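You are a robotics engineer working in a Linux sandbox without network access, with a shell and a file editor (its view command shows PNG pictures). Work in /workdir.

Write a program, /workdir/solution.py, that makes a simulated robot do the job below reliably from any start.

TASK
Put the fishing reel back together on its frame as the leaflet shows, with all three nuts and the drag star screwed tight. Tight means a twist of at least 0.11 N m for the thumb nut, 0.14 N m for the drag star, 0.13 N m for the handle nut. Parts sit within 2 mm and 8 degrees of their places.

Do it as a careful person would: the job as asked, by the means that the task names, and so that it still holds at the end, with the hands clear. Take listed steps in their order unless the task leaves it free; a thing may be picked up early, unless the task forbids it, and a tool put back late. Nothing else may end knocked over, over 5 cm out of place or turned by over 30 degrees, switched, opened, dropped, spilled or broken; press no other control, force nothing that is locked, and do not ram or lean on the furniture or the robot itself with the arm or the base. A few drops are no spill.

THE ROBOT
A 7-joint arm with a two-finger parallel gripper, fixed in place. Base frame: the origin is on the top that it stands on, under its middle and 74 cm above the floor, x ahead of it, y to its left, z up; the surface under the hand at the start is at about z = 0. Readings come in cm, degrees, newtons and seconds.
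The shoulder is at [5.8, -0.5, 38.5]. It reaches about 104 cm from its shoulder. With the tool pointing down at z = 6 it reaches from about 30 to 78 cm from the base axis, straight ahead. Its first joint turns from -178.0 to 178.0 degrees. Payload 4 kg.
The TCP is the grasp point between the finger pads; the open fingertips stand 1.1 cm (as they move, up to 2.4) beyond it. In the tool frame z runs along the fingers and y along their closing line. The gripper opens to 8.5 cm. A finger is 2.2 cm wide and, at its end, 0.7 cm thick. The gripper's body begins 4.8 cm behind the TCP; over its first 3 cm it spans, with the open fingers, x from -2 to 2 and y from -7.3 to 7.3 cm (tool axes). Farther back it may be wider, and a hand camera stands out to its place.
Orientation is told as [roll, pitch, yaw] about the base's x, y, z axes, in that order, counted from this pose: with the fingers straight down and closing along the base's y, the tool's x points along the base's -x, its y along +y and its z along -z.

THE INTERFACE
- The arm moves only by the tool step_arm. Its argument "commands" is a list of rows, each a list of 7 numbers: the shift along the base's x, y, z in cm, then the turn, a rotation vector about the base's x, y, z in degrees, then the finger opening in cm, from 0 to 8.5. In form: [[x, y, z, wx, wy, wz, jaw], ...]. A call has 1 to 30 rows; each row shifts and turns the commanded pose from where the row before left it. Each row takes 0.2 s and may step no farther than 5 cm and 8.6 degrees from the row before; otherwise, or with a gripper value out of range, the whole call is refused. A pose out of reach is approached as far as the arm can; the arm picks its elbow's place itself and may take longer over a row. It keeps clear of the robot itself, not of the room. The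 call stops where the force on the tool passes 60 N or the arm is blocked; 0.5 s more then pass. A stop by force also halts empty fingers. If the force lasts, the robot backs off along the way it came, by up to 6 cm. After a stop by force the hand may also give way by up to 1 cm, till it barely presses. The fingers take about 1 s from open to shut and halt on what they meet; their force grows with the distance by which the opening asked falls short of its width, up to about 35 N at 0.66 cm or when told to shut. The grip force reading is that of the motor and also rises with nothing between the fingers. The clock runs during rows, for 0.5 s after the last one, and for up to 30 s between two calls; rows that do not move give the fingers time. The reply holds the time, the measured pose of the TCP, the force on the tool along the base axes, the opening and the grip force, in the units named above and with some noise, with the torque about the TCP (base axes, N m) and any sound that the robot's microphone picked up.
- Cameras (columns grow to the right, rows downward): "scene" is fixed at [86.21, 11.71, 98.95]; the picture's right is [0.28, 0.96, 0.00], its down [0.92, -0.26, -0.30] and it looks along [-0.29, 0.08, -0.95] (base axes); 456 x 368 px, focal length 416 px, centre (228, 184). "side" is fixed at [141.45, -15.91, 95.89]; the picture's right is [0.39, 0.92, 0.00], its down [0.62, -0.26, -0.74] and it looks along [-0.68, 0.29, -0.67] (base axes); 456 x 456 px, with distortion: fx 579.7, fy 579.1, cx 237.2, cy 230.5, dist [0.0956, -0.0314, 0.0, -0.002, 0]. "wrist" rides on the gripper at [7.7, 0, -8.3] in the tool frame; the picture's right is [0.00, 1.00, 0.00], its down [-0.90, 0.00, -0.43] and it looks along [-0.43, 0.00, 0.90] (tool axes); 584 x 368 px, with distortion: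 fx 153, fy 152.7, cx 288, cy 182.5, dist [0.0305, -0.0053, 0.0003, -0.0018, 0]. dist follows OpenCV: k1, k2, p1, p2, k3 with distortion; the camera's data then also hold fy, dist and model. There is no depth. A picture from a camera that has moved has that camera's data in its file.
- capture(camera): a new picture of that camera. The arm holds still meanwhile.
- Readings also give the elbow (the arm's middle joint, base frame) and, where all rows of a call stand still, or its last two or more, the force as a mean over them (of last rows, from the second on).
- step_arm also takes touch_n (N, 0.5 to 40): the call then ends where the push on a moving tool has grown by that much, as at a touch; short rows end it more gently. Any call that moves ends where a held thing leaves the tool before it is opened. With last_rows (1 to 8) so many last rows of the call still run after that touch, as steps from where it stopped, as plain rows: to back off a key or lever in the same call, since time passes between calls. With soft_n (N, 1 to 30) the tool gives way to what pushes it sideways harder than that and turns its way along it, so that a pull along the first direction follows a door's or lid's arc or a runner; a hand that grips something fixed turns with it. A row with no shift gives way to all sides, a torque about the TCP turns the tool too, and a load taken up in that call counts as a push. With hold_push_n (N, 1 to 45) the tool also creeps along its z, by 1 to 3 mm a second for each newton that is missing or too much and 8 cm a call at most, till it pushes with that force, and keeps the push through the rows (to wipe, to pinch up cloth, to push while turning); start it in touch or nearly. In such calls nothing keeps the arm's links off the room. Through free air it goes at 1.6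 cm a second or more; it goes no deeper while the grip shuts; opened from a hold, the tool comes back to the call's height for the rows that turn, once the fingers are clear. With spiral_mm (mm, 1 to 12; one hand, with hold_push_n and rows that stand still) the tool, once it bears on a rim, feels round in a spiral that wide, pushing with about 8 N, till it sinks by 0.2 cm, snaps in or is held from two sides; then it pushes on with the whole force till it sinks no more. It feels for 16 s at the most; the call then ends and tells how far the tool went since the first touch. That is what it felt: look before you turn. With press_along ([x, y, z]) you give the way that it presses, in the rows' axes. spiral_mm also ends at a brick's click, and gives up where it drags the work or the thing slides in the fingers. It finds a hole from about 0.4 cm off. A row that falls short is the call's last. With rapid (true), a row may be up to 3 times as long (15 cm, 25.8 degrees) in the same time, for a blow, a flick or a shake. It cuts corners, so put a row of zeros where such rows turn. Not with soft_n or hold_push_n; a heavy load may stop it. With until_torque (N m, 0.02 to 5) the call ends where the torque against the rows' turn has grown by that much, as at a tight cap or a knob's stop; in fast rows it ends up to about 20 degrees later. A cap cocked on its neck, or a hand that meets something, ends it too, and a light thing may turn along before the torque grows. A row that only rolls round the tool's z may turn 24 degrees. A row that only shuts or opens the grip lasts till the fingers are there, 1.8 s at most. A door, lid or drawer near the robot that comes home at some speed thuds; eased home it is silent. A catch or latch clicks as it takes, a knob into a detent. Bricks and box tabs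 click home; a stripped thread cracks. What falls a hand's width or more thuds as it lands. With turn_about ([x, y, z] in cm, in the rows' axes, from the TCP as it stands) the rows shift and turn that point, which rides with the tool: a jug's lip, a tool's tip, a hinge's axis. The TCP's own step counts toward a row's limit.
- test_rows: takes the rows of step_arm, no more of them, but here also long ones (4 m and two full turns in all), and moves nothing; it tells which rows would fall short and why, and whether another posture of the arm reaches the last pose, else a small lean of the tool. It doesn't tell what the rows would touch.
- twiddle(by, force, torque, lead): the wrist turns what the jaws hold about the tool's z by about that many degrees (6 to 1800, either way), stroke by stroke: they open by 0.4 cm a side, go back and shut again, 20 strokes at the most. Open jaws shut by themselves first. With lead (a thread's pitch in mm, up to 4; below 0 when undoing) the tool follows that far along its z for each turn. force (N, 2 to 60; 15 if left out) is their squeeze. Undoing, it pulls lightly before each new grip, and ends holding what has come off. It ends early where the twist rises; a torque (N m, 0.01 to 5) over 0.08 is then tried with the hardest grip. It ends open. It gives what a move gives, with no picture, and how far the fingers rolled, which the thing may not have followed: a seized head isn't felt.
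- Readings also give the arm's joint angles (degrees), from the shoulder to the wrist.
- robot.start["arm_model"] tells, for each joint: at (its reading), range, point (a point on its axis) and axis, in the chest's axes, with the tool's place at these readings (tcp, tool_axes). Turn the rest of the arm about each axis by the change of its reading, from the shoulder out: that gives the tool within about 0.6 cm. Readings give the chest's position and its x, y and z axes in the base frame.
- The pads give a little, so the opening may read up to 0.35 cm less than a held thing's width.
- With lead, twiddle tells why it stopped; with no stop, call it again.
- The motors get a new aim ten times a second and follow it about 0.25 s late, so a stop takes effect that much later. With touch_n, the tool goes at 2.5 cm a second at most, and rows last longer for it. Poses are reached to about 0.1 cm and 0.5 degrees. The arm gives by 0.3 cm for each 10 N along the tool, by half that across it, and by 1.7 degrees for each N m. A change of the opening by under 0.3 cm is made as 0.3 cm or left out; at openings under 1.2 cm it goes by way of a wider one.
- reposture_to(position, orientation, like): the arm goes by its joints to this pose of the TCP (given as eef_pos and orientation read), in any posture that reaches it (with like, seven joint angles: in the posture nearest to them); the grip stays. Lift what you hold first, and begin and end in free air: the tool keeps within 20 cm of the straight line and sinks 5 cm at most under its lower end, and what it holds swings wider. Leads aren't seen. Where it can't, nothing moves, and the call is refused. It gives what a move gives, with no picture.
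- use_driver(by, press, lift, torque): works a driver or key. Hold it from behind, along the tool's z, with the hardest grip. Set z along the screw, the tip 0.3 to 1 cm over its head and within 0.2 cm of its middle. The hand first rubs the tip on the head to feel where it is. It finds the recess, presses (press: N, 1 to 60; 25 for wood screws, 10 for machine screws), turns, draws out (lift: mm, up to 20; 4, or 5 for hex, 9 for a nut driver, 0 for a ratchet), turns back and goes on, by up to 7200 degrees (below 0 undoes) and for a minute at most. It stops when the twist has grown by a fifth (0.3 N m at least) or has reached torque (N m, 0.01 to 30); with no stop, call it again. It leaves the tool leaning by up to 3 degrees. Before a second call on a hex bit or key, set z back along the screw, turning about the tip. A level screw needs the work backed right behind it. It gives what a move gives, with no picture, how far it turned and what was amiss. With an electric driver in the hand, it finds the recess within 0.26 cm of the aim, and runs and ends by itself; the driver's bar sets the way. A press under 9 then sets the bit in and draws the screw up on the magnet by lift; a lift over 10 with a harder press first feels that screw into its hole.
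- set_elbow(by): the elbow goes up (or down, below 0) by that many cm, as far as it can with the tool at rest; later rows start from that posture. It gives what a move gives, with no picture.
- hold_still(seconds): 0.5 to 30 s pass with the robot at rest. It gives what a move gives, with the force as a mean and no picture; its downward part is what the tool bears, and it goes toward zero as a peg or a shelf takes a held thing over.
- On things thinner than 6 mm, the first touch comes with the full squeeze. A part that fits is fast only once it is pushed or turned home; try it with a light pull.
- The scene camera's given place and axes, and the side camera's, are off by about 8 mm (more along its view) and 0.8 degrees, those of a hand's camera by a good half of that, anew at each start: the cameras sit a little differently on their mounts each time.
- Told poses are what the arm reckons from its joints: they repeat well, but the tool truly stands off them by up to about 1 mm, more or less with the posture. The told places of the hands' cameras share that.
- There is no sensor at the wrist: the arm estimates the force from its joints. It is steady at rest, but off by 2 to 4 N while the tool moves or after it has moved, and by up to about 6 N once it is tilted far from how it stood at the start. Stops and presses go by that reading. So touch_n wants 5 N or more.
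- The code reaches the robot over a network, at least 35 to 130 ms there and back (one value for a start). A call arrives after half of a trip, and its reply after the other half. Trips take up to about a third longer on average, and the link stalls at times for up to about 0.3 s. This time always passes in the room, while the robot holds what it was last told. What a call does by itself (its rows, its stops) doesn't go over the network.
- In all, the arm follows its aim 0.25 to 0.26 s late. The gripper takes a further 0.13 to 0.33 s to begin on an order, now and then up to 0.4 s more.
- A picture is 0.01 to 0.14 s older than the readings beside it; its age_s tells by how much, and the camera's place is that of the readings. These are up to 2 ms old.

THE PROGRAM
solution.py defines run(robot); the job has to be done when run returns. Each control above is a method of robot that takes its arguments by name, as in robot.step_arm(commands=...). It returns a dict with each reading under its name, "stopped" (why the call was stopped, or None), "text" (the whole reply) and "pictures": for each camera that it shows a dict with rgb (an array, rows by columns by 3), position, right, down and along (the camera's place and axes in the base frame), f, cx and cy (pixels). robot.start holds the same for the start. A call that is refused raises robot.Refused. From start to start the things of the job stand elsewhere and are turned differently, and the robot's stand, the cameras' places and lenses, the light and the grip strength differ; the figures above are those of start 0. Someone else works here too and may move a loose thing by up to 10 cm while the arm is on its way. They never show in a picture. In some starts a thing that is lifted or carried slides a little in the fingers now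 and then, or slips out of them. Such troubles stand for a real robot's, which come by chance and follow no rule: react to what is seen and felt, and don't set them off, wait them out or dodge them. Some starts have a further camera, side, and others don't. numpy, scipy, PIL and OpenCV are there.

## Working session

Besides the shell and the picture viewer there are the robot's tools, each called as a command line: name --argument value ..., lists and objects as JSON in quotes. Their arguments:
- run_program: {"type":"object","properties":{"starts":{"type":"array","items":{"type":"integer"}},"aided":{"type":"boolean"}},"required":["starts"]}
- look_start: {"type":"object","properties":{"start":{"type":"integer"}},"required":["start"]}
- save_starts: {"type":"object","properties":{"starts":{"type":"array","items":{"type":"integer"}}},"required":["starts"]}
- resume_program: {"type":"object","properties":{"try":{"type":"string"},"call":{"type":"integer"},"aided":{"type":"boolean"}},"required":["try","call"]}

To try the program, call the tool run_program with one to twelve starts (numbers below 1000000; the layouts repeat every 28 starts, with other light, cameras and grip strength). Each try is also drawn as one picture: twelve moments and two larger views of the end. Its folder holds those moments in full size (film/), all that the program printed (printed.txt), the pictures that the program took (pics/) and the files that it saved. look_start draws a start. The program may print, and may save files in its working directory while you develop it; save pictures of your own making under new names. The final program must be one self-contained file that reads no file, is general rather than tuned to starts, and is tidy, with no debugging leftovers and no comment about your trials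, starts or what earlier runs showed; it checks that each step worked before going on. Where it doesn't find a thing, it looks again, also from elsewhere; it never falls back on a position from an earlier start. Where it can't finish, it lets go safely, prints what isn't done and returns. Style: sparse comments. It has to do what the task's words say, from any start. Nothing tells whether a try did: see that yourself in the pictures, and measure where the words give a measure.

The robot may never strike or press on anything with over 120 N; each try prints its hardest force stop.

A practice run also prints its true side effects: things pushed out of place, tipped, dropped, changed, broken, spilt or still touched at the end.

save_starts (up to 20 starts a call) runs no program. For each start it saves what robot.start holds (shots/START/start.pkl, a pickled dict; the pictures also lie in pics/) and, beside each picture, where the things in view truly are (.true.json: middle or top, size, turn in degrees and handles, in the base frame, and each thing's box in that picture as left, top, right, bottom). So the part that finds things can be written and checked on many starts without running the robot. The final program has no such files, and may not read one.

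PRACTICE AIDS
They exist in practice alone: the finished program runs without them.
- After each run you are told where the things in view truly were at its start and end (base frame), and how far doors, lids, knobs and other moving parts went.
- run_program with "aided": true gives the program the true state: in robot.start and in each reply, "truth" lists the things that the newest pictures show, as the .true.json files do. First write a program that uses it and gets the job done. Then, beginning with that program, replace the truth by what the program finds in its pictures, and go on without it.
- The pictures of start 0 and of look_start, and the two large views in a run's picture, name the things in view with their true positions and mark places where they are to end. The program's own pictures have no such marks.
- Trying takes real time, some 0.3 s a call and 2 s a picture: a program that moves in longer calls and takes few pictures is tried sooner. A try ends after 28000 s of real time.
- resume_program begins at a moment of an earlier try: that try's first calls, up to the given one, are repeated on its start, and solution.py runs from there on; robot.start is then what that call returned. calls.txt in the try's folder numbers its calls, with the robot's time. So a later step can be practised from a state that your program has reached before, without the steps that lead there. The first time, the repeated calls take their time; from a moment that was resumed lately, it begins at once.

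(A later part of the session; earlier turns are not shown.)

```bash
cd /workdir; cat src/a_base.py src/b_parts.py src/d_view.py; cat dev/t_pres.py dev/load.py dev/devtail.py dev/m_main.py
```

```text
"""Reassembles the fishing reel. Lengths are in cm and angles in degrees; poses are 4x4 matrices."""
import itertools
import re
from contextlib import suppress
from copy import copy
from dataclasses import dataclass, replace

import cv2
import numpy as np
from scipy.ndimage import gaussian_filter
from scipy.optimize import least_squares
from scipy.spatial import KDTree
from scipy.spatial.transform import Rotation

UP = np.array([0., 0., 1.])
TOOL_DOWN = np.diag([-1., 1., -1.])


class Trouble(Exception):
    """A step did not work out, and may be tried again."""


class Slip(Trouble):
    """What the hand held has left it, at the place that is given."""


class Impasse(Exception):
    """The job cannot be finished."""


# ---------------------------------------------------------------- geometry

def spin(vector):
    return cv2.Rodrigues(np.radians(np.asarray(vector, float)))[0]


def spin_of(axes):
    return Rotation.from_matrix(axes).as_rotvec(degrees=True)


def rz(angle):
    return spin([0, 0, angle])


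def ry(angle):
    return spin([0, angle, 0])


def wrap(angle, period=360):
    return (angle + period / 2) % period - period / 2


def turn_between(a, b):
    return np.linalg.norm(spin_of(a[:3, :3] @ b[:3, :3].T))


def heading(vector):
    return np.degrees(np.arctan2(vector[1], vector[0]))


def pose(place=(0, 0, 0), axes=np.eye(3)):
    result = np.eye(4)
    result[:3, :3], result[:3, 3] = axes, place
    return result


def flat(x, y, yaw=0., z=0.):
    return pose((x, y, z), rz(yaw))


def shifted(where, by):
    return pose(by) @ where


def raised(where, by):
    return shifted(where, by * UP)


def apply(where, points):
    return np.asarray(points, float) @ where[:3, :3].T + where[:3, 3]


def inverse(where):
    return pose(-where[:3, 3] @ where[:3, :3], where[:3, :3].T)


def apart(a, b):
    return np.linalg.norm(a[:2, 3] - b[:2, 3])


def distance(a, b):
    return np.linalg.norm(a[:3, 3] - b[:3, 3])


def upright(where):
    return where[2, 2] > .998


def lean_of(where):
    return np.degrees(np.arccos(np.clip(where[2, 2], -1, 1)))


def slant(tool):
    """How far the fingers are from pointing straight down."""
    return 180 - lean_of(tool)


def pointing(side, tilt=0.):
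    """Tool axes with the camera toward the heading side and the fingers swung that way by tilt."""
    return rz(side + 180) @ ry(tilt) @ TOOL_DOWN


def bounds(points):
    return np.array([points.min(0), points.max(0)])


def circle(radius, x=0., y=0., corners=24):
    angles = np.linspace(0, 2 * np.pi, corners, endpoint=False)
    return np.c_[x + radius * np.cos(angles), y + radius * np.sin(angles)]


def rectangle(length, width, x=0., y=0.):
    return np.array([[1, 1], [-1, 1], [-1, -1], [1, -1]]) * [length / 2, width / 2] + [x, y]


def hull(*outlines):
    return cv2.convexHull(np.vstack(outlines).astype('f4'))[:, 0].astype(float)


def level(outline, z):
    return np.c_[outline, np.full(len(outline), z)]

# ---------------------------------------------------------------- the things

# Colours are given as multiples of the table's colour.
TABLE = (1., 1., 1.)
PALE = (1.6, 1.3, 1.19)
STEEL = (1.33, 1.07, .94)
CHROME = (.95, .79, .69)
DARK = (.53, .43, .39)
BLACK = (.38, .32, .3)
HOLE = (.33, .29, .26)
BRASS = (1.5, .97, .42)
WOOD = (1.45, .92, .53)
RED = (1.1, .39, .35)
ORANGE = (1.9, .82, .42)
LINE = (1.25, 1.1, .33)
PAPER = (1.75, 1.4, 1.17)
METALS = STEEL, CHROME, BRASS


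@dataclass
class Solid:
    """A convex prism; a hole is a solid of which only the ends show."""
    outline: np.ndarray
    bottom: float
    top: float
    colour: tuple
    hole: bool = False

    @property
    def ends(self):
        return np.vstack([level(self.outline, self.bottom), level(self.outline, self.top)])


def rod(radius, bottom, top, colour, x=0., y=0.):
    return Solid(circle(radius, x, y), bottom, top, colour)


def bore(radius, bottom, top, x=0., y=0.):
    return Solid(circle(radius, x, y, 16), bottom, top, HOLE, True)


TILTS = 0, -8, 8, -16, 16, -24, 24, -30, 30, -38, 38, -45, 45, -52, 52, -60, 60, -75, 75, -90, 90


def fingertip(opening):
    """How far the fingertips stand beyond the TCP."""
    return np.sqrt(5.75 ** 2 - (opening / 2 - .55) ** 2) - 3.3


@dataclass
class Grip:
    """Where the fingertips go in the part's axes, the headings that the hand may have there, how far it may tilt,
    and whether it comes from the part's underside."""
    place: tuple
    width: float
    sides: tuple = range(0, 360, 15)
    steepest: float = 90.
    under: bool = False

    def holds(self):
        """Poses of the tool in the part's axes, each with its cost."""
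        flip, shifts = spin((180 * self.under, 0, 0)), (0, -.35, .35, -.7, .7)[:5 if 1 < self.width < 4 else 3]
        for side, tilt, shift in itertools.product(self.sides, TILTS, shifts):
            if abs(tilt) <= self.steepest:
                axes, ahead = flip @ pointing(side, tilt), rz(side)[:, 0]
                beyond = shift + np.sign(tilt) * np.interp(abs(tilt), (0, 33, 45, 90), (-1.1, 0, 0, .6))
                tcp = self.place + flip @ ahead * beyond + axes @ (1.1 * np.sign(tilt), 0, -fingertip(self.width))
                yield pose(tcp, axes), abs(tilt), bool(tilt) + 3 * abs(shift) + .8 * abs(self.place @ ahead)


class EndGrip(Grip):
    """A grip on the two ends of a part that lies on its side."""

    def holds(self):
        for side, half, shift in itertools.product(self.sides, (0, 180), (0, -.5, .5)):
            axes = rz(side) @ spin((90, 0, 0)) @ rz(half)
            yield pose(self.place + axes @ (shift, 0, .6 - fingertip(self.width)), axes), 0, 3 + 3 * abs(shift)


@dataclass(eq=False)
class Kind:
    """A shape with the height of the face that shows from above. The first grip is the one to fit it with;
    symmetry is the turn after which it looks the same, and leans are the other ways in which it may rest."""
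    name: str
    solids: list
    face: float
    grips: tuple = ()
    symmetry: int = 0
    leans: tuple = ()

    def __post_init__(self):
        self.cloud = np.vstack([surface_points(s) for s in self.solids if not s.hole])
        self.radius = np.hypot(self.cloud[:, 0], self.cloud[:, 1]).max()
        self.colours = list(dict.fromkeys(s.colour for s in self.solids))
        self.palette = np.array([TABLE] + [np.multiply(c, light) for c in self.colours for light in (1, .75)])
        self.ends = np.vstack([s.ends for s in self.solids])
        self.topples = heading((self.cloud[:, 2].mean(), self.solids[0].outline[:, 1].max()))

    def middle(self, standing):
        return np.r_[bounds(self.ends).mean(0)[:2], self.face if standing else self.cloud[:, 2].mean()]

    def centre(self, where):
        return apply(where, self.middle(False))

    def yaws(self, lean, step):
        return range(0, 360 if lean % 180 else self.symmetry or 1, step)

    def grounded(self, axes):
        """The pose with these axes in which it touches the ground and has its middle over the origin."""
        return pose(-np.r_[(axes @ self.middle(axes[2, 2] > .7))[:2], (self.ends @ axes[2]).min()], axes)

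    def resting(self, lean):
        return self.grounded(spin((lean, 0, 0)))


def surface_points(solid):
    closed = np.vstack([solid.outline, solid.outline[:1]])
    run = np.r_[0, np.cumsum(np.linalg.norm(np.diff(closed, axis=0), axis=1))]
    spacing = .5 if run[-1] < 60 else 1.2
    stations = np.linspace(0, run[-1], max(8, int(run[-1] / spacing)), endpoint=False)
    rim = np.c_[np.interp(stations, run, closed[:, 0]), np.interp(stations, run, closed[:, 1])]
    heights = np.linspace(solid.bottom, solid.top, 2 + int((solid.top - solid.bottom) / (3 * spacing)))
    inner = (rim[::2] + rim.mean(0)) / 2
    return np.vstack([level(rim, z) for z in heights] + [level(inner, solid.top)])


STUDS = [(-3.55, .62), (3.55, .62)]
SHAFT = (0., -2.73)
SCREWS = [(x, y, 2.05) for x in (-6.8, 6.8) for y in (-4.5, 4.5)]
EGG = hull(circle(4.4, corners=48), circle(2.45, *SHAFT, corners=32))
LOBES = [hull(circle(.85, *at * .4, corners=12), circle(.36, *at * 1.92, corners=12)) for at in circle(1, corners=6)]

FRAME = Kind('frame', [
    Solid(rectangle(16, 11.4), 0, 2, WOOD), *[rod(.42, 2, 2.05, STEEL, x, y) for x, y, _ in SCREWS],
    rod(4.5, 2, 2.6, CHROME), rod(4.05, 2.6, 2.61, RED), rod(1.15, 2.6, 3.2, BRASS), bore(.45, 2.6, 3.2),
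    *[Solid(rectangle(1.7, 2, x), 2, 3.4, BLACK) for x in (-5.3, 5.3)],
    *[rod(.42, 3.4, 3.5, STEEL, x) for x in (-5.43, 5.43)],
    Solid(rectangle(2.5, .5, 0, 3.75), 4.4, 6.6, STEEL), Solid(rectangle(6.5, .4, 0, 4.65), 4.8, 6.2, STEEL),
    *[rod(.3, 2.6, 8.4, CHROME, x, y) for x, y in [(-1.25, 3.5), (1.25, 3.5), (-2.1, -3.05), (2.1, -3.05)]],
    *[rod(.4, 2.6, 8.4, CHROME, *at) for at in STUDS], *[rod(.22, 8.4, 13, STEEL, *at) for at in STUDS]],
    2.2, symmetry=180)
SPOOL = Kind('line spool', [
    rod(.4, 0, .9, CHROME), rod(2.87, .9, 1.1, STEEL), rod(2.6, 1.1, 5.5, LINE), rod(2.87, 5.5, 5.7, STEEL),
    rod(.4, 5.7, 8.1, CHROME)], 5.7, [Grip((0, 0, 6.15), .78)], leans=(19, 90))
PLATE = Kind('bridge plate', [
    Solid(EGG, 0, .5, PALE), bore(.42, 0, .5), *[bore(.28, 0, .5, *at) for at in STUDS],
    rod(.4, .5, 4.7, CHROME, *SHAFT), rod(.3, 4.7, 7.3, CHROME, *SHAFT)], .5,
    [Grip((*SHAFT, 1.2), .8), EndGrip((0, 3.4, .25), .5, (-15, 0, 15))], 360, (108,))
PINION = Kind('pinion', [rod(.8, 0, 1.4, BRASS), bore(.42, 0, 1.4)], 1.4,
              [Grip((0, 0, .1), 1.52), EndGrip((0, 0, .7), 1.4)], leans=(90,))
GEAR = Kind('main gear', [rod(1.8, 0, 1, BRASS), bore(.42, 0, 1)], 1., [Grip((0, 0, .1), 3.45)], leans=(90,))
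WASHER = Kind('drag washer', [rod(1.4, 0, .3, DARK), bore(.42, 0, .3)], .3, [Grip((0, 0, -.25), 2.8)])
SLEEVE = Kind('drag sleeve', [rod(1.4, 0, .3, CHROME), rod(.65, .3, 2.8, STEEL), bore(.42, 0, 2.8)],
              .3, [Grip((0, 0, .7), 1.29), EndGrip((0, 0, 1.4), 2.8)], leans=(107,))
COVER = Kind('side cover', [
    Solid(EGG, 0, 2.3, RED), bore(.75, 0, 2.3, *SHAFT), *[bore(.28, 0, 2.3, *at) for at in STUDS],
    rod(.93, 2.3, 3.6, STEEL)], 2.3, [Grip((0, 0, 2.55), 1.8)], 360)
THUMB_NUT = Kind('thumb nut', [rod(.45, 0, .4, STEEL), rod(.9, .4, 1.5, STEEL), bore(.24, 0, 1.5)], 1.5,
                 [Grip((0, 0, .1), 1.74), Grip((0, 0, 1.45), 1.74, under=True), EndGrip((0, 0, .75), 1.5)],
                 leans=(48, 90, 180))
STAR = Kind('drag star', [rod(1.3, 0, .8, DARK), *[Solid(lobe, 0, .8, DARK) for lobe in LOBES], bore(.38, 0, .8)], .8,
            [Grip((0, 0, .05), 4.18, range(0, 360, 60), 0), Grip((0, 0, .05), 4.5, range(30, 360, 60)),
             Grip((0, 0, .75), 4.5, range(30, 360, 60), under=True)], 60, (90,))
STAR_OVERTURNED = pose((0, 0, STAR.face), spin((180, 0, 0)))
HANDLE = Kind('paddle handle', [
    Solid(hull(circle(.88, -4.75), circle(.88, 4.75)), 0, .45, STEEL), bore(.33, 0, .45),
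    *[rod(.9, .45, 3, BLACK, x) for x in (-4.75, 4.75)]], .8,
    [Grip((0, 0, 0), 1.78, (0, 180)), Grip((-4.75, 0, .7), 1.8), Grip((4.75, 0, .7), 1.8)], 180, (90,))
HANDLE_NUT = Kind('handle nut', [rod(1.03, 0, 1.48, ORANGE), rod(.55, 1.48, 1.8, ORANGE), bore(.3, 0, 1)], 1.48,
                  [Grip((0, 0, .1), 2.07), Grip((0, 0, 1.45), 2.07, under=True), EndGrip((0, 0, .9), 1.8)],
                  leans=(90, 140, 180))
BLOCK = Kind('spool block', [Solid(rectangle(7, 7), 0, 1.4, WOOD), bore(.5, 0, 1.4)], 1.4, symmetry=90)
PEG = Kind('washer peg', [Solid(rectangle(4, 4), 0, .8, WOOD), rod(.8, .8, 1.5, WOOD), rod(.35, 1.5, 2.1, WOOD)],
           .8, symmetry=90)
PEGGED = Kind('washer on its peg', PEG.solids + [rod(1.4, 1.5, 1.8, DARK)], .8, symmetry=90)
BLOCKED = Kind('spool in its block', BLOCK.solids[:1] + [replace(s, bottom=s.bottom + .5, top=s.top + .5)
                                                         for s in SPOOL.solids[1:]], 6.2, symmetry=90)
STACKS = {PEGGED: {PEG: 0, WASHER: 1.5}, BLOCKED: {BLOCK: 0, SPOOL: .5}}
SCREW = Kind('screw head', [rod(.42, -.05, 0, STEEL)], 0.)
BUSHING = Kind('bushing', [rod(1.15, -.6, 0, BRASS), bore(.45, -.6, 0)], 0.)
MARKS = [(SCREW, at) for at in SCREWS] + [(SCREW, (x, 0, 3.5)) for x in (-5.43, 5.43)] + [(BUSHING, (0, 0, 3.2))]


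def sheet_points(across, up):
    """Points of the leaflet's sloping sheet, in its own axes."""
    across, up = np.broadcast_arrays(across, up)
    return np.stack([across, up * .47 - 9.65, up * .883], -1).reshape(-1, 3)


LEAFLET = Kind('leaflet', [Solid(rectangle(42, 19.3 - .73 * z, 0, .165 * z), z, z + 1.5, PAPER)
                           for z in np.arange(0, 26, 1.5)], 26.5)


@dataclass
class Seat:
    """A part's place in the frame's axes, the heights of its foot where it first meets a rod and where it
    comes to rest unturned, and for a nut the twist that is tight in N m and the pitch in mm."""
    kind: Kind
    place: tuple
    entry: float
    rest: float = None
    tight: float = 0.
    lead: float = 0.

    def __post_init__(self):
        self.rest = self.rest or self.place[2]


SEATS = [
    Seat(SPOOL, (0, 0, 2.5), 13), Seat(PLATE, (0, 0, 8.4), 13), Seat(PINION, (0, 0, 8.9), 13),
    Seat(GEAR, (*SHAFT, 8.9), 15.7), Seat(WASHER, (*SHAFT, 9.9), 15.7), Seat(SLEEVE, (*SHAFT, 10.2), 15.7),
    Seat(COVER, (0, 0, 8.9), 15.7), *[Seat(THUMB_NUT, (*stud, 11.3), 13, 11.8, .11, .8) for stud in STUDS],
    Seat(STAR, (*SHAFT, 13), 15.7, 13.4, .14, 1.25), Seat(HANDLE, (*SHAFT, 13.9), 15.7),
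    Seat(HANDLE_NUT, (*SHAFT, 14.4), 15.7, 15, .13, 1)]
# ---------------------------------------------------------------- pictures

SQUARE = np.ones((3, 3), 'u1')


def table_colour(rgb):
    r, g, b = (rgb[::2, ::2].reshape(-1, 3) + 1.).T
    blue = (b > 1.13 * r) & (g > 1.05 * r) & (b > .95 * g) & (b > 60)
    return np.median(np.c_[r, g, b][blue] if blue.sum() > 200 else np.c_[r, g, b], 0)


def shades(colour):
    """Lightness, warmth and greenness, all zero on the table."""
    r, g, b = np.moveaxis(np.log(np.maximum(colour, 0) + .03) - .03, -1, 0)
    return np.stack([(r + g + b) / 3, r - b, g - (r + b) / 2], -1)


def likeness(shade, colour, spread):
    return np.exp(-.5 * (((shade - shades(np.array(colour))) / spread) ** 2).sum(-1)).astype('f4')


class View:
    """A picture with its camera; mount corrects the told place and turn, in the camera's own axes."""

    def __init__(self, picture, mount=np.zeros(6), lens=None, opening=8.5):
        self.colour = (picture['rgb'] / table_colour(picture['rgb'])).astype('f4')
        self.focal = np.array([picture['f'], picture.get('fy', picture['f'])])
        self.centre = np.array([picture['cx'], picture['cy']])
        self.lens = np.r_[picture.get('dist', ()), np.zeros(5)][:5]
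        axes = Rotation.from_matrix(np.transpose([picture['right'], picture['down'], picture['along']]))
        self.told = pose(picture['position'], axes.as_matrix())
        self.tool, self.opening = None if lens is None else self.told @ inverse(lens), opening
        self.correct(mount)
        self.clear = self.unhidden()
        self.ground, self.heights = np.broadcast_to(np.float32(1), self.colour.shape), None

    def correct(self, mount):
        self.camera = self.told @ pose(mount[:3], spin(mount[3:]))
        self.place = self.camera[:3, 3]
        return self

    def project(self, points):
        local = (np.asarray(points, float) - self.place) @ self.camera[:3, :3]
        x, y = np.moveaxis(np.clip(local[..., :2] / np.maximum(local[..., 2:], 1e-3), -9, 9), -1, 0)
        k1, k2, p1, p2, k3 = self.lens
        r2 = np.minimum(x * x + y * y, 6.)
        gain = 1 + r2 * (k1 + r2 * (k2 + r2 * k3))
        bent = [x * gain + 2 * p1 * x * y + p2 * (r2 + 2 * x * x), y * gain + p1 * (r2 + 2 * y * y) + 2 * p2 * x * y]
        return np.stack(bent, -1) * self.focal + self.centre

    def sample(self, image, points):
        pixels = self.project(points).astype('f4')
        return cv2.remap(image, pixels[..., 0], pixels[..., 1], cv2.INTER_LINEAR)

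    def scale(self, point):
        """Pixels to a centimetre at that point."""
        return self.focal[0] / max((point - self.place) @ self.camera[:3, 2], 1.)

    def cover(self, mask, points, value=0):
        cv2.fillConvexPoly(mask, cv2.convexHull(self.project(points).round().astype('i4')), value)

    def unhidden(self, border=3):
        """One where the hand is not in the way."""
        mask = np.ones(self.colour.shape[:2], 'f4')
        if self.tool is not None:
            for box in hand_boxes(self.opening)[:5]:
                self.cover(mask, apply(self.tool, corners(box)))
        return cv2.erode(mask, np.ones((2 * border + 1,) * 2, 'u1'))

    def against(self, things):
        """The same view, with these things drawn as its ground in the colours that the picture gives them."""
        layers, labels = [], {}
        for thing, solid in ((thing, solid) for thing in things for solid in thing.kind.solids):
            steps = np.linspace(solid.bottom, solid.top, 2 + int((solid.top - solid.bottom) / .6))
            rings = [apply(thing.pose, level(solid.outline, z)) for z in steps]
            label = labels.setdefault((thing.kind, solid.colour), 2 * len(labels) + 1)
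            layers += [(np.vstack(pair), label) for pair in zip(rings, rings[1:]) if not solid.hole]
            layers.append((max(rings[0], rings[-1], key=lambda ring: ring[:, 2].mean()), label + 1))
        image = np.zeros((*self.clear.shape, 2), 'f4')
        for points, label in sorted(layers, key=lambda layer: round(layer[0][:, 2].mean(), 3)):
            self.cover(image, points, (label, points[:, 2].mean()))
        ground = np.ones_like(self.colour)
        for label in np.unique(image[..., 0][self.clear > 0])[1:]:
            ground[image[..., 0] == label] = np.median(self.colour[image[..., 0] * self.clear == label], 0)
        view = copy(self)
        view.ground, view.heights = cv2.GaussianBlur(ground, (0, 0), 1), cv2.dilate(image[..., 1], SQUARE)
        return view

    def strangeness(self):
        """For each pixel, from zero to one, how unlike its ground it is."""
        shade, ground = shades(self.colour), shades(self.ground)
        excess = np.maximum(shade - cv2.dilate(ground, SQUARE), (cv2.erode(ground, SQUARE) - shade) * (.5, 1, 1))
        return 1 - np.exp(-.5 * ((np.maximum(excess, 0) / (.2, .12, .07)) ** 2).sum(-1))


def grid(middle, half, step, z):
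    steps = np.arange(-round(half / step), round(half / step) + 1) * step
    x, y = np.meshgrid(middle[0] + steps, middle[1] + steps)
    return np.dstack([x, y, np.full_like(x, z)])


def spot_frame(view, middle, half):
    """The likeliest place of the frame, a red disc on a wooden board on the table, and its score."""
    places = grid(middle, half, .5, FRAME.face)
    shade = shades(view.sample(view.colour, places))
    wood, red = likeness(shade, WOOD, (.5, .25, .1)), likeness(shade, RED, (.5, .35, .2))
    table = likeness(shade, TABLE, (.55, .12, .06))
    best = 0., None
    for yaw in range(0, 180, 6):
        x, y, _ = np.moveaxis(grid((0, 0), 11, .5, 0) @ rz(yaw), -1, 0)
        radius, beyond = np.hypot(x, y), np.maximum(abs(x) - 8, abs(y) - 5.7)
        zones = [(wood, (beyond < -.4) & (radius > 5)), (red, (radius < 3.8) & (radius > 1.3)),
                 (table, (beyond > .6) & (beyond < 2))]
        score = np.prod([cv2.filter2D(image, -1, (zone / zone.sum()).astype('f4')) for image, zone in zones], 0)
        if score.max() > best[0]:
            best = score.max(), flat(*places.reshape(-1, 3)[score.argmax(), :2], yaw)
    return best

exec(open('/workdir/dev/load.py').read())
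def log(*a): pass
def presence(v,k,w,m=None):
    p=Patch(v,k,w,m,ring=3); return p.gain()/max(p.weights@(1-p.shares[:,0]),1.)
rng=np.random.default_rng(0); T={}; F={}
for run in sys.argv[1:]:
    R=Run(run); fr=R.x['frame']; fp=Thing(FRAME,fr).pieces
    for i in R.tagged('pre'):
        g=[g for g in R.rec[i]['tags'] if g[0]=='pre'][0]; k=KINDS[g[1]]; w=g[2]
        j=max(j for j in R.tagged('look',g[1]) if j<i); v,u=R.view(j),R.view(i)
        m,mu=masked(v,fp,Thing(k,w)),masked(u,fp,Thing(k,w))
        T.setdefault(k.name,[]).append((round(presence(v,k,w,m),2),round(presence(u,k,w,mu),2),round(rating([v],[m],k,w),2),round(rating([u],[mu],k,w),2),round(lean_of(w)),run[-3:],i))
        for _ in range(2):
            a=rng.uniform(0,360); q=shifted(w,rz(a)@(2*k.radius+1+rng.uniform(0,2),0,0))
            best=ranked([v],[m],k,[best_fit([v],[masked(v,fp+Thing(k,w).pieces)],k,postures(k,pose(q[:3,3]*(1,1,0)),lean)[::2]) for lean in (0,*k.leans)])[0]
            mm=masked(v,fp+Thing(k,w).pieces); r=rating([v],[mm],k,best)
            if r>.18: F.setdefault(k.name,[]).append((round(r,2),round(presence(v,k,best,mm),2)))
for n in T:
    print(n,len(T[n]),'lowest above',[tuple(map(lambda x:x if isinstance(x,(str,int)) else round(float(x),2),t)) for t in sorted(T[n])[:3]])
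    print('     lowest pre',[tuple(map(lambda x:x if isinstance(x,(str,int)) else round(float(x),2),t)) for t in sorted(T[n],key=lambda t:t[1])[:4]])
    print('     phantoms',[(round(float(a),2),round(float(b),2)) for a,b in sorted(F.get(n,[]))[::-1][:8]])
import sys,pickle,json,time,glob,os
for f in sorted(glob.glob('/workdir/src/[a-y]_*.py')): exec(compile(open(f).read(),f,'exec'))
sys.path.insert(0,'/workdir/dev')
from v import tile
np.set_printoptions(precision=3,suppress=True,linewidth=180)
def start(i): return pickle.load(open(f'/workdir/shots/{i}/start.pkl','rb'))
class Fake:
    def __init__(s,i): s.start=start(i)
def tool_of(r): return pose(r['eef_pos'],Rotation.from_euler('xyz',r['orientation'],degrees=True).as_matrix()@TOOL_DOWN)
def bgr(c): return np.ascontiguousarray(np.clip(c*np.array([112,138,148]),0,255).astype('u1')[...,::-1])
def zoom(v,c,half,k,img=None):
    im=bgr(v.colour if img is None else img); M=np.array([[k,0,-k*(c[0]-half)],[0,k,-k*(c[1]-half)]],float)
    return cv2.warpAffine(im,M,(int(2*half*k),int(2*half*k)),flags=cv2.INTER_CUBIC),lambda uv:((uv-(np.array(c)-half))*k)
def poly(im,pts,col=(0,255,0)): cv2.polylines(im,[(np.asarray(pts)*16).round().astype('i4')],True,col,1,cv2.LINE_AA,4)
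def log(*a): print(*a)
def tag(*a): pass
KINDS={k.name: k for k in (SPOOL, PLATE, PINION, GEAR, WASHER, SLEEVE, COVER, THUMB_NUT, STAR, HANDLE, HANDLE_NUT, BLOCK, PEG)}
def true_pose(t):
    w = flat(*t['centre'][:2], t['yaw'], t['foot_top_z'][0])
    return w @ flat(0, .4) if t['name'] in ('bridge plate','side cover') else w
class Run:
        d=pickle.load(open(f'/workdir/runs/{path}/rec.pkl','rb')); s.rec=d['rec']; s.start=d['start']; s.x=d['extra']; s.path=path
        s.lens=inverse(tool_of(s.start))@View(s.start['pictures']['wrist']).told
    def view(s,i):
        r=s.rec[i]; p=dict(r['pic']); p['rgb']=cv2.imdecode(p['rgb'],1)
        v=View(p,s.x.get('mount',np.zeros(6)),s.lens,r['width']); v.truth=r['truth']; v.tags=r.get('tags',[]); v.index=i
        return v
    def tagged(s,t,name=None): return [i for i,r in enumerate(s.rec) if any(g[0]==t and (name is None or g[1]==name) for g in r.get('tags',[]))]
DATA=[f'012_start{i}' for i in (0,2,3,4,7,9,11,16,22,24,26,27)]

D13=[f'013_start{i}' for i in (1,5,6,8,10,12,13,14,15,17,19,26)]
def truth_of(v,k,near):
    ts=[t for t in v.truth or [] if t['name']==k.name]
    if not ts: return None
    t=min(ts,key=lambda t:np.linalg.norm(true_pose(t)[:3,3]-near[:3,3])); return true_pose(t),t
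D14=[f'014_start{i}' for i in (1,8,11,12,19,20,21,23,25,18,3,7)]

# ======== development harness (not part of the final program)
import pickle as _pk, time as _tm, traceback as _tb
np.set_printoptions(precision=2, suppress=True, linewidth=200)
_LOG = open('log.txt', 'w'); _T0 = _tm.time(); _REC = []; _NOW = [0., 0]; _TRUTH = []
def log(*a):
    print(f'[{_NOW[0]:.0f}s #{_NOW[1]} p{len(_REC)} r{_tm.time()-_T0:.0f}]', *[round(float(x), 3) if isinstance(x, (float, np.floating)) else x for x in a], file=_LOG, flush=True)
def tag(*a):
    if _REC: _REC[-1].setdefault('tags', []).append(a)
_SKIP = ('t:','eef_pos','orientation','force','wrist_torque','gripper_w','grip_force','joint','elbow','chest')
class Proxy:
    def __init__(s, robot):
        s._r = robot; s.start = robot.start; s.Refused = robot.Refused; s.last = robot.start
        _TRUTH[:] = robot.start.get('truth', [])
    def __getattr__(s, name):
        f = getattr(s._r, name)
        def call(**k):
            try: r = f(**k)
            except s._r.Refused as e:
                log('   .', name, 'REFUSED', str(e)[:200]); raise
            _NOW[1] += 1
            if 't' in r: _NOW[0] = r['t']
            if name == 'capture':
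                p = dict(r['pictures'][k['camera']]); p['rgb'] = cv2.imencode('.png', p['rgb'])[1]
                _REC.append(dict(pic=p, truth=r.get('truth'), width=s.last['gripper_width'], call=_NOW[1], joints=s.last['joint angles']))
                _TRUTH[:] = r.get('truth') or []
            elif 'eef_pos' in r:
                s.last = r
                if name == 'twiddle' and not hasattr(Proxy, 'told'): Proxy.told = 1; log('KEYS', list(r))
                t = [l for l in r['text'].split('\n') if not l.startswith(_SKIP)]
                o = {a: b for a, b in k.items() if a not in ('commands', 'position', 'orientation', 'like')}
                log('   .', name[:4], len(k.get('commands', ())), o or '', 'p', r['eef_pos'], 'o', r['orientation'], 'F', r['force'], 'w', r['gripper_width'], 'g', r['grip_force'], 'q', [round(x) for x in r['joint angles']], t or '')
            return r
        return call
def run(robot):
    try: dev_main(Proxy(robot))
    except Exception:
        log(_tb.format_exc()); print('EXC', _tb.format_exc()[-300:])
    finally:
        _pk.dump(dict(rec=_REC, start={k: v for k, v in robot.start.items()}, extra=globals().get('EXTRA')), open('rec.pkl', 'wb'))

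EXTRA = {}
_ff = Job.find_frame
def _find_frame(job):
    views = _ff(job); EXTRA.update(lens=job.lens, mount=job.mount, frame=job.frame, leaflet=job.leaflet); return views
Job.find_frame = _find_frame
def dev_main(robot):
    real_run(robot)
```

```bash
cd /workdir; ls runs | tail -50; for s in 213 215 216; do echo == $s; cat runs/030_start$s/printed.txt; done; grep -v '   \.' runs/030_start213/log.txt | grep -n -B12 -A14 'TROUBLE' | cut -c1-200 | head -120
```

```text
024_start108
025_start110
026_start28
026_start30
026_start32
026_start34
026_start36
026_start38
026_start40
026_start42
026_start44
026_start46
027_start29
027_start31
027_start33
027_start35
027_start37
027_start39
027_start41
027_start43
028_start196
028_start197
028_start198
028_start199
028_start200
028_start201
028_start202
028_start203
028_start204
028_start205
028_start206
028_start207
029_start196
029_start199
029_start203
029_start204
029_start206
029_start207
030_start208
030_start209
030_start210
030_start211
030_start212
030_start213
030_start214
030_start215
030_start216
030_start217
030_start218
030_start219
== 213
The pinion slipped out of the fingers; looking for it.
Trying again, as no clear way for the arm.
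The reel is assembled, with its nuts and the drag star tight.
== 215
Trying again, as the side cover slid in the fingers.
The paddle handle slipped out of the fingers; looking for it.
Trying again, as the grip missed the paddle handle.
The paddle handle slipped out of the fingers; looking for it.
The reel is assembled, with its nuts and the drag star tight.
== 216
Trying again, as the thumb nut has moved.
Trying again, as the thumb nut has moved.
Trying again, as there is no way to take hold of the thumb nut.
The reel is assembled, with its nuts and the drag star tight.
30-[197s #85 p23 r488] DONE bridge plate
31-[207s #88 p24 r502] confirm pinion [40.22 21.07  0.  ] moved 0.132 up 1.0 score 0.672 1 
32-[207s #88 p24 r503] grasp pinion direct True tilt 0.0 0.0 opening 2.62 of 12 r 40.171
33-[211s #91 p25 r508] confirm pinion [40.22 21.06  0.  ] moved 0.004 up 1.0 score 0.584 2 
34-[216s #96 p26 r513] gripped pinion 1.57 0.073
35-[220s #99 p26 r522] SLIP pinion [42.46 24.85  9.6 ]
36-[220s #99 p26 r522] SEEK pinion [42.46 24.85  0.  ] 27
37-[238s #106 p29 r552] found pinion [39.84 22.98  0.8 ] 87.61 0.0
38-[247s #110 p31 r563] stray pinion [40.68 22.95  1.1 ] 0.307
39-[247s #110 p31 r573] fallen pinion [40.68 22.95  1.1 ] (array([40.33, 22.92,  0.8 ]), 90, 635) (array([40.33, 22.91,  0.74]), 90, 627) (array([40.49, 22.74,  0.83]), 58, 635) 0
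40-[247s #110 p31 r573] confirm pinion [41.17 22.95  0.8 ] moved 0.009 up 0.0 score 0.655 2 
41-[247s #110 p31 r574] grasp pinion direct True tilt 30.0 60.0 opening 2.62 of 18 r 41.267
42:[258s #111 p31 r589] TROUBLE no clear way for the arm
43-[266s #115 p33 r599] stray pinion [40.33 22.93  1.1 ] 0.31
44-[266s #115 p33 r608] fallen pinion [40.33 22.93  1.1 ] (array([40.33, 22.94,  0.8 ]), 90, 641) (array([40.32, 22.94,  0.83]), 90, 648) (array([40.36, 22.93,  0.8 ]), 94, 651) 0
45-[266s #115 p33 r608] confirm pinion [41.16 22.9   0.8 ] moved 0.013 up 0.0 score 0.643 2 
46-[266s #115 p33 r609] grasp pinion direct False tilt 52.0 38.0 opening 2.62 of 18 r 41.264
47-[287s #119 p34 r625] confirm pinion [41.15 22.83  0.8 ] moved 0.065 up 0.0 score 0.393 2 
48-[292s #124 p35 r630] gripped pinion 1.57 0.19
49-[310s #130 p35 r664] STAGE pinion [21.23 39.11  0.  ] 1.0
50-[331s #140 p38 r690] confirm pinion [21.48 39.11  0.  ] moved 0.246 up 1.0 score 0.612 3 (0, 90)
51-[331s #140 p38 r690] confirm thumb nut [27.22 41.24  0.  ] moved 0.118 up 1.0 score 0.738 1 
52-[331s #140 p38 r690] confirm paddle handle [28.9  31.32  0.  ] moved 0.251 up 1.0 score 0.788 1 
53-[331s #140 p38 r691] grasp pinion direct True tilt 0.0 0.0 opening 2.62 of 12 r 42.051
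54-[337s #143 p39 r697] confirm pinion [21.49 39.15  0.  ] moved 0.036 up 1.0 score 0.628 2 
55-[344s #150 p40 r705] gripped pinion 1.51 0.091
56-[353s #155 p41 r722] slide pinion 0.032 -0.007 0.0
```

```bash
cd /workdir; grep -v '   \.' runs/030_start215/log.txt | grep -n -B14 -A14 'TROUBLE' | cut -c1-200 | head -100; nproc; free -g; df -h /workdir | tail -1
```

```text
51-[327s #145 p35 r714] SPIRAL drag washer 0.268 0.225
52-[328s #147 p35 r717] DONE drag washer
53-[333s #150 p36 r724] confirm drag sleeve [38.95 49.1   0.  ] moved 0.079 up 1.0 score 0.684 1 
54-[333s #150 p36 r725] grasp drag sleeve direct True tilt 0.0 0.0 opening 2.39 of 16 r 59.126
55-[338s #153 p37 r731] confirm drag sleeve [38.97 49.1   0.  ] moved 0.027 up 1.0 score 0.732 2 
56-[344s #160 p38 r741] gripped drag sleeve 1.27 0.15
57-[353s #165 p39 r760] slide drag sleeve 0.165 0.131 0.0
58-[361s #170 p39 r782] foot drag sleeve -0.03
59-[363s #172 p39 r786] DONE drag sleeve
60-[366s #175 p40 r791] confirm side cover [51.1  45.95  0.  ] moved 0.006 up 1.0 score 0.595 1 
61-[366s #175 p40 r792] grasp side cover direct True tilt 0.0 0.0 opening 2.9 of 12 r 64.727
62-[371s #178 p41 r798] confirm side cover [51.1  45.95  0.  ] moved 0.001 up 1.0 score 0.534 2 
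63-[375s #182 p42 r804] gripped side cover 1.77 0.079
64-[391s #187 p43 r832] slide side cover 0.653 -0.572 0.0
65:[391s #187 p43 r832] TROUBLE the side cover slid in the fingers
66-[398s #189 p43 r844] STAGE side cover [45.93 13.04  0.  ] 1.0
67-[416s #199 p46 r870] confirm side cover [45.89 13.39  0.  ] moved 0.139 up 1.0 score 0.604 3 (0,)
68-[416s #199 p46 r870] confirm paddle handle [53.71 19.94  0.  ] moved 0.106 up 1.0 score 0.349 1 
69-[416s #199 p46 r871] grasp side cover direct True tilt 0.0 0.0 opening 2.9 of 12 r 41.878
70-[424s #202 p47 r878] confirm side cover [45.9  13.42  0.  ] moved 0.029 up 1.0 score 0.573 2 
71-[430s #206 p48 r885] gripped side cover 1.77 0.115
72-[438s #211 p49 r900] slide side cover 0.036 -0.034 0.0
73-[446s #216 p49 r911] foot side cover 0.16
74-[453s #217 p49 r964] eased -0.18
75-[455s #219 p49 r972] DONE side cover
76-[462s #222 p50 r980] confirm thumb nut [42.42 42.78  0.  ] moved 0.016 up 1.0 score 0.614 1 
77-[462s #222 p50 r985] grasp thumb nut direct True tilt 16.0 16.0 opening 2.84 of 37 r 56.173
78-[473s #225 p51 r998] confirm thumb nut [42.42 42.78  0.  ] moved 0.001 up 1.0 score 0.372 2 
79-[480s #232 p52 r1005] gripped thumb nut 1.77 0.121
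--
118-[1199s #386 p61 r2714] DONE drag star
119-[1204s #388 p62 r2721] confirm paddle handle [53.75 19.97  0.  ] moved 0.044 up 1.0 score 0.69 1 
120-[1204s #388 p62 r2722] grasp paddle handle direct True tilt 0.0 0.0 opening 2.88 of 12 r 51.754
121-[1211s #391 p63 r2729] confirm paddle handle [53.74 19.98  0.  ] moved 0.014 up 1.0 score 0.693 2 
122-[1218s #398 p64 r2738] gripped paddle handle 1.77 0.083
123-[1220s #400 p64 r2742] SLIP paddle handle [53.75 19.92 15.74]
124-[1220s #400 p64 r2742] SEEK paddle handle [53.75 19.92  0.  ] 27
125-[1240s #406 p67 r2772] found paddle handle [50.77 16.4   0.9 ] 145.228 0.0
126-[1253s #410 p69 r2786] stray paddle handle [51.29 18.75  3.5 ] 0.108
127-[1253s #410 p69 r2786] stray paddle handle [56.89 14.35  2.7 ] 0.059
128-[1253s #410 p69 r2855] fallen paddle handle [51.29 18.75  3.5 ] (array([52.3 , 18.44,  0.9 ]), 90, 1730) (array([52.33, 18.2 ,  2.28]), 90, 1022) (array([52.25, 18.36,  1.01]), 85, 1646) 0
129-[1253s #410 p69 r2856] confirm paddle handle [52.82 19.19  0.9 ] moved 0.01 up 0.0 score 0.55 2 
130-[1253s #410 p69 r2857] grasp paddle handle direct False tilt 45.0 45.0 opening 2.9 of 23 r 49.84
131-[1290s #413 p70 r2892] confirm paddle handle [52.78 19.24  0.9 ] moved 0.067 up 0.0 score 0.549 2 
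132:[1299s #421 p70 r2902] TROUBLE the grip missed the paddle handle
133-[1306s #425 p72 r2914] stray paddle handle [55.06 18.09  3.5 ] 0.087
134-[1306s #425 p72 r2986] fallen paddle handle [55.06 18.09  3.5 ] (array([57.17, 16.94,  0.9 ]), 90, 1343) (array([56.69, 17.68,  2.33]), 90, 1004) (array([57.59, 17.49,  1.68]), 105, 2152) 2
135-[1306s #425 p72 r2987] confirm paddle handle [58.01 18.27  1.92] moved 0.089 up -0.265 score 0.53 2 
136-[1306s #425 p72 r2988] grasp paddle handle direct False tilt 52.0 53.485 opening 2.9 of 26 r 54.417
137-[1342s #428 p73 r3029] confirm paddle handle [57.92 18.33  1.92] moved 0.103 up -0.265 score 0.472 2 
138-[1348s #433 p74 r3038] gripped paddle handle 1.85 0.345
139-[1353s #435 p74 r3049] SLIP paddle handle [45.46  6.96  7.02]
140-[1353s #435 p74 r3049] SEEK paddle handle [45.46  6.96  0.  ] 27
141-[1373s #443 p77 r3086] found paddle handle [53.8  12.96  0.9 ] -15.493 0.0
142-[1389s #449 p80 r3114] stray paddle handle [52.35 13.29  3.1 ] 0.095
143-[1389s #449 p80 r3114] stray paddle handle [58.75 10.09  2.7 ] 0.058
144-[1389s #449 p80 r3206] fallen paddle handle [52.35 13.29  3.1 ] (array([53.7 , 12.21,  0.9 ]), 90, 1844) (array([53.84, 12.7 ,  0.8 ]), 90, 2610) (array([53.85, 12.82,  0.72]), 97, 2580) 1
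145-[1389s #449 p80 r3207] confirm paddle handle [54.09 13.58  0.8 ] moved 0.004 up 0.0 score 0.54 3 
146-[1389s #449 p80 r3208] grasp paddle handle direct False tilt 45.0 45.0 opening 2.9 of 21 r 49.503
2
               total        used        free      shared  buff/cache   available
Mem:               3           0           3           0           0           3
Swap:              0           0           0
/dev/vda        252G  8.3G   73G  11% /
```

```bash
cd /workdir; grep -n -A16 '^\[1290s #413' runs/030_start215/log.txt | cut -c1-260 | tail -22; echo; grep -n -A12 'confirm paddle handle \[57.92' runs/030_start215/log.txt | cut -c1-260; echo;  grep -v '   \.' runs/030_start216/log.txt | grep -B8 -A25 'TROUBLE' | cut -c1-200 | head -90
```

```text
474:[1290s #413 p70 r2892] confirm paddle handle [52.78 19.24  0.9 ] moved 0.067 up 0.0 score 0.549 2 
475-[1291s #414 p70 r2894]    . step 1  p [45.42, 16.98, 5.25] o [-0.1, 44.7, -124.4] F [1.8, -1.0, -1.7] w 2.89 g 0.1 q [-4, 64, -2, 136, 45, -56, 21] 
476-[1292s #415 p70 r2895]    . step 1  p [45.4, 16.96, 5.27] o [0.3, 45.1, -124.7] F [2.6, 0.1, -1.9] w 2.89 g 0.1 q [-4, 65, -2, 136, 44, -57, 22] 
477-[1292s #416 p70 r2895]    . step 1  p [45.44, 16.96, 5.3] o [0.3, 45.1, -124.7] F [2.6, 0.2, -1.9] w 2.89 g 0.0 q [-4, 65, -2, 136, 44, -57, 22] 
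478-[1293s #417 p70 r2896]    . step 1  p [45.56, 16.95, 5.31] o [-0.6, 45.0, -124.9] F [2.4, 0.1, -1.9] w 2.89 g 0.1 q [-4, 64, -2, 135, 45, -56, 21] 
479-[1295s #418 p70 r2898]    . step 4 {'touch_n': 8.0} p [47.06, 19.23, 2.47] o [-0.6, 45.0, -124.9] F [1.8, -1.4, 0.6] w 2.89 g 0.7 q [-1, 68, -3, 131, 42, -55, 20] 
480-[1297s #419 p70 r2899]    . step 1  p [47.01, 19.32, 2.5] o [-0.6, 45.0, -124.9] F [2.6, -0.7, -0.8] w 0.0 g 26.3 q [-1, 68, -3, 131, 41, -56, 21] ['mean force: [2.54, -0.77, -0.43]']
481-[1298s #420 p70 r2901]    . step 1  p [47.02, 19.29, 2.49] o [-0.6, 45.0, -124.9] F [2.2, -0.6, -1.8] w 2.89 g 0.0 q [-1, 68, -3, 131, 41, -56, 20] ['mean force: [2.34, -0.54, -1.38]']
482-[1299s #421 p70 r2902]    . step 4  p [45.48, 16.96, 5.34] o [-0.6, 45.0, -124.9] F [0.9, 0.7, -2.4] w 2.89 g 0.0 q [-4, 64, -2, 136, 45, -56, 21] 
483-[1299s #421 p70 r2902] TROUBLE the grip missed the paddle handle
484-[1305s #422 p70 r2909]    . repo 0  p [45.12, 15.59, 10.56] o [-0.2, 0.2, -158.2] F [1.7, -0.6, -2.3] w 2.89 g 0.0 q [21, 42, -1, 112, 0, 26, 0] 
485-[1306s #424 p71 r2913]    . repo 0  p [48.44, 7.25, 10.52] o [-0.2, 0.1, -158.2] F [-0.2, 1.1, -0.7] w 2.89 g 0.0 q [9, 43, -1, 110, 0, 27, 12] 
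486-[1306s #425 p72 r2914] stray paddle handle [55.06 18.09  3.5 ] 0.087
487-[1306s #425 p72 r2986] fallen paddle handle [55.06 18.09  3.5 ] (array([57.17, 16.94,  0.9 ]), 90, 1343) (array([56.69, 17.68,  2.33]), 90, 1004) (array([57.59, 17.49,  1.68]), 105, 2152) 2
488-[1306s #425 p72 r2987] confirm paddle handle [58.01 18.27  1.92] moved 0.089 up -0.265 score 0.53 2 
489-[1306s #425 p72 r2988] grasp paddle handle direct False tilt 52.0 53.485 opening 2.9 of 26 r 54.417
490-[1337s #426 p72 r3020]    . step 1  p [48.44, 7.23, 10.52] o [-0.2, 0.2, -158.2] F [-0.2, 1.0, -0.8] w 2.89 g 0.1 q [9, 43, 0, 110, 0, 27, 12] ['mean force: [-0.18, 1.02, -0.73]']

492:[1342s #428 p73 r3029] confirm paddle handle [57.92 18.33  1.92] moved 0.103 up -0.265 score 0.472 2 
493-[1344s #429 p73 r3031]    . step 1  p [50.53, 15.36, 4.82] o [-5.6, 53.4, -127.4] F [1.5, 0.0, -0.9] w 2.91 g 0.1 q [-12, 69, -2, 124, 63, -57, 10] 
494-[1345s #430 p73 r3032]    . step 1  p [50.54, 15.42, 4.88] o [-5.0, 53.2, -127.2] F [1.8, 0.7, -1.9] w 2.91 g 0.0 q [-12, 68, -2, 124, 62, -57, 11] 
495-[1347s #431 p73 r3035]    . step 4 {'touch_n': 8.0} p [52.18, 18.23, 2.49] o [-5.1, 53.2, -127.3] F [1.2, 0.1, -2.4] w 2.91 g 0.0 q [-9, 72, -4, 120, 57, -56, 11] 
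496-[1348s #432 p73 r3037]    . step 1  p [52.19, 18.14, 2.46] o [-5.1, 53.2, -127.3] F [0.9, 0.5, -2.5] w 1.85 g 32.9 q [-9, 72, -4, 120, 58, -56, 11] ['mean force: [0.99, 0.36, -2.47]']
497-[1348s #433 p74 r3038] gripped paddle handle 1.85 0.345
498-[1350s #434 p74 r3041]    . step 3  p [52.17, 18.15, 3.7] o [-5.2, 53.2, -127.3] F [1.4, 1.2, -4.7] w 1.85 g 32.9 q [-9, 70, -4, 121, 58, -55, 10] 
499-[1353s #435 p74 r3049]    . step 6  p [45.46, 6.96, 7.02] o [-4.9, 53.3, -127.2] F [2.6, 0.2, -2.7] w 0.0 g 25.0 q [-24, 66, 5, 129, 77, -60, 13] ['stopped in row 4: the held thing left the tool; the commanded pose is now the measured one']
500-[1353s #435 p74 r3049] SLIP paddle handle [45.46  6.96  7.02]
501-[1353s #435 p74 r3049] SEEK paddle handle [45.46  6.96  0.  ] 27
502-[1355s #436 p74 r3052]    . step 3  p [45.43, 6.92, 19.02] o [-5.0, 53.1, -127.2] F [2.6, 0.3, -3.5] w 0.0 g 25.2 q [-24, 44, 6, 134, 89, -57, -7] 
503-[1358s #437 p74 r3057]    . repo 0  p [55.44, -5.42, 14.95] o [26.6, 6.1, -100.1] F [0.1, 1.5, -2.1] w 0.0 g 24.8 q [-7, 37, 4, 124, 45, -10, 41] 
504-[1362s #438 p74 r3061]    . repo 0  p [45.53, 6.32, 18.73] o [0.1, -0.1, -79.8] F [0.7, -2.0, -1.7] w 0.0 g 25.0 q [10, 30, 2, 113, -1, 37, 92] 

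[366s #178 p42 r741] gripped side cover 1.76 0.051
[382s #183 p43 r767] slide side cover 0.16 0.011 0.0
[391s #188 p43 r786] foot side cover 0.09
[397s #189 p43 r841] eased -0.21
[400s #191 p43 r849] DONE side cover
[414s #194 p44 r861] confirm thumb nut [37.47 37.21  0.  ] moved 0.038 up 1.0 score 0.634 1 
[414s #194 p44 r863] grasp thumb nut direct True tilt 0.0 0.0 opening 2.84 of 15 r 48.723
[422s #197 p45 r872] confirm thumb nut [37.47 37.21  0.  ] moved 0.004 up 1.0 score 0.192 2 
[422s #197 p45 r872] TROUBLE the thumb nut has moved
[428s #201 p47 r881] confirm thumb nut [36.72 37.16  0.4 ] moved 0.749 up 0.669 score 0.258 2 (0, 48, 90, 180)
[428s #201 p47 r885] grasp thumb nut direct True tilt 16.0 32.0 opening 2.84 of 13 r 48.742
[436s #204 p48 r892] confirm thumb nut [36.22 37.54  0.4 ] moved 0.63 up 0.669 score 0.227 2 
[436s #204 p48 r892] TROUBLE the thumb nut has moved
[443s #208 p50 r902] stray thumb nut [39.51 39.93  1.5 ] 0.152
[443s #208 p50 r902] stray thumb nut [37.51 34.73  2.3 ] 0.065
[443s #208 p50 r913] fallen thumb nut [39.51 39.93  1.5 ] (array([40.23, 39.27,  0.88]), 48, 99) (array([40.03, 39.57,  0.62]), 48, 96) (array([41.46, 39.59,  1.95]), 77, 179) 2
[443s #208 p50 r913] confirm thumb nut [41.58 38.91  1.79] moved 0.125 up 0.226 score 0.354 2 
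[443s #208 p50 r914] confirm spool block [41.94 43.95  0.  ] moved 0.082 up 1.0 score 0.671 1 
[443s #208 p50 r918] SHOVE thumb nut [41.58 39.61  0.  ] 1.022 [ 7.73 -2.07  0.  ] 24.0
[476s #218 p50 r956] TROUBLE there is no way to take hold of the thumb nut
[476s #218 p50 r956] SEEK thumb nut [49.31 37.54  0.  ] 27
[501s #229 p52 r992] found thumb nut [34.55 41.9   0.4 ] -109.075 0.669
[510s #233 p54 r1004] stray thumb nut [34.44 42.08  1.5 ] 0.468
[510s #233 p54 r1004] stray thumb nut [36.04 40.48  0.7 ] 0.098
[510s #233 p54 r1011] fallen thumb nut [34.44 42.08  1.5 ] (array([34.47, 42.11,  0.72]), 0, 507) (array([34.47, 42.11,  0.72]), 0, 506) (array([34.47, 42.13,  0.71]), 1, 502) 0
[510s #233 p54 r1011] confirm thumb nut [34.47 42.11  0.  ] moved 0.0 up 1.0 score 0.605 2 
[510s #233 p54 r1012] confirm spool block [41.64 43.93  0.  ] moved 0.303 up 1.0 score 0.501 1 
[510s #233 p54 r1014] grasp thumb nut direct True tilt 0.0 0.0 opening 2.84 of 12 r 50.83
[525s #236 p55 r1030] confirm thumb nut [34.5  42.11  0.  ] moved 0.027 up 1.0 score 0.628 2 
[532s #243 p56 r1040] gripped thumb nut 1.76 0.118
[539s #248 p57 r1053] slide thumb nut 0.031 -0.029 0.0
[543s #250 p57 r1059] foot thumb nut -0.02
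[601s #259 p57 r1143] KEYS ['stopped', 'text', 't', 'eef_pos', 'orientation', 'force', 'mean force', 'wrist_torque', 'gripper_width', 'grip_force', 'joint angles', 'elbow', 'chest position', 'chest ax
[601s #259 p57 r1143] twiddled thumb nut 11.64 720.0 0.0
[664s #264 p57 r1252] twiddled thumb nut 11.48 720.0 0.0
[726s #269 p57 r1378] twiddled thumb nut 11.32 720.0 0.0
[743s #274 p57 r1450] twiddled thumb nut 11.314 27.0 0.176
[760s #279 p57 r1514] twiddled thumb nut 11.309 22.0 0.275
[770s #284 p57 r1552] twiddled thumb nut 11.3 40.0 0.0
[791s #287 p57 r1631] twiddled thumb nut 11.3 2.0 0.275
[792s #288 p57 r1633] DONE thumb nut
[801s #291 p58 r1646] confirm thumb nut [ 37.02 -14.37   0.  ] moved 0.249 up 1.0 score 0.748 1 
[801s #291 p58 r1647] grasp thumb nut direct True tilt 0.0 0.0 opening 2.84 of 12 r 34.175
[806s #294 p59 r1655] confirm thumb nut [ 37.01 -14.39   0.  ] moved 0.018 up 1.0 score 0.753 2 
[811s #298 p60 r1662] gripped thumb nut 1.76 0.02
```

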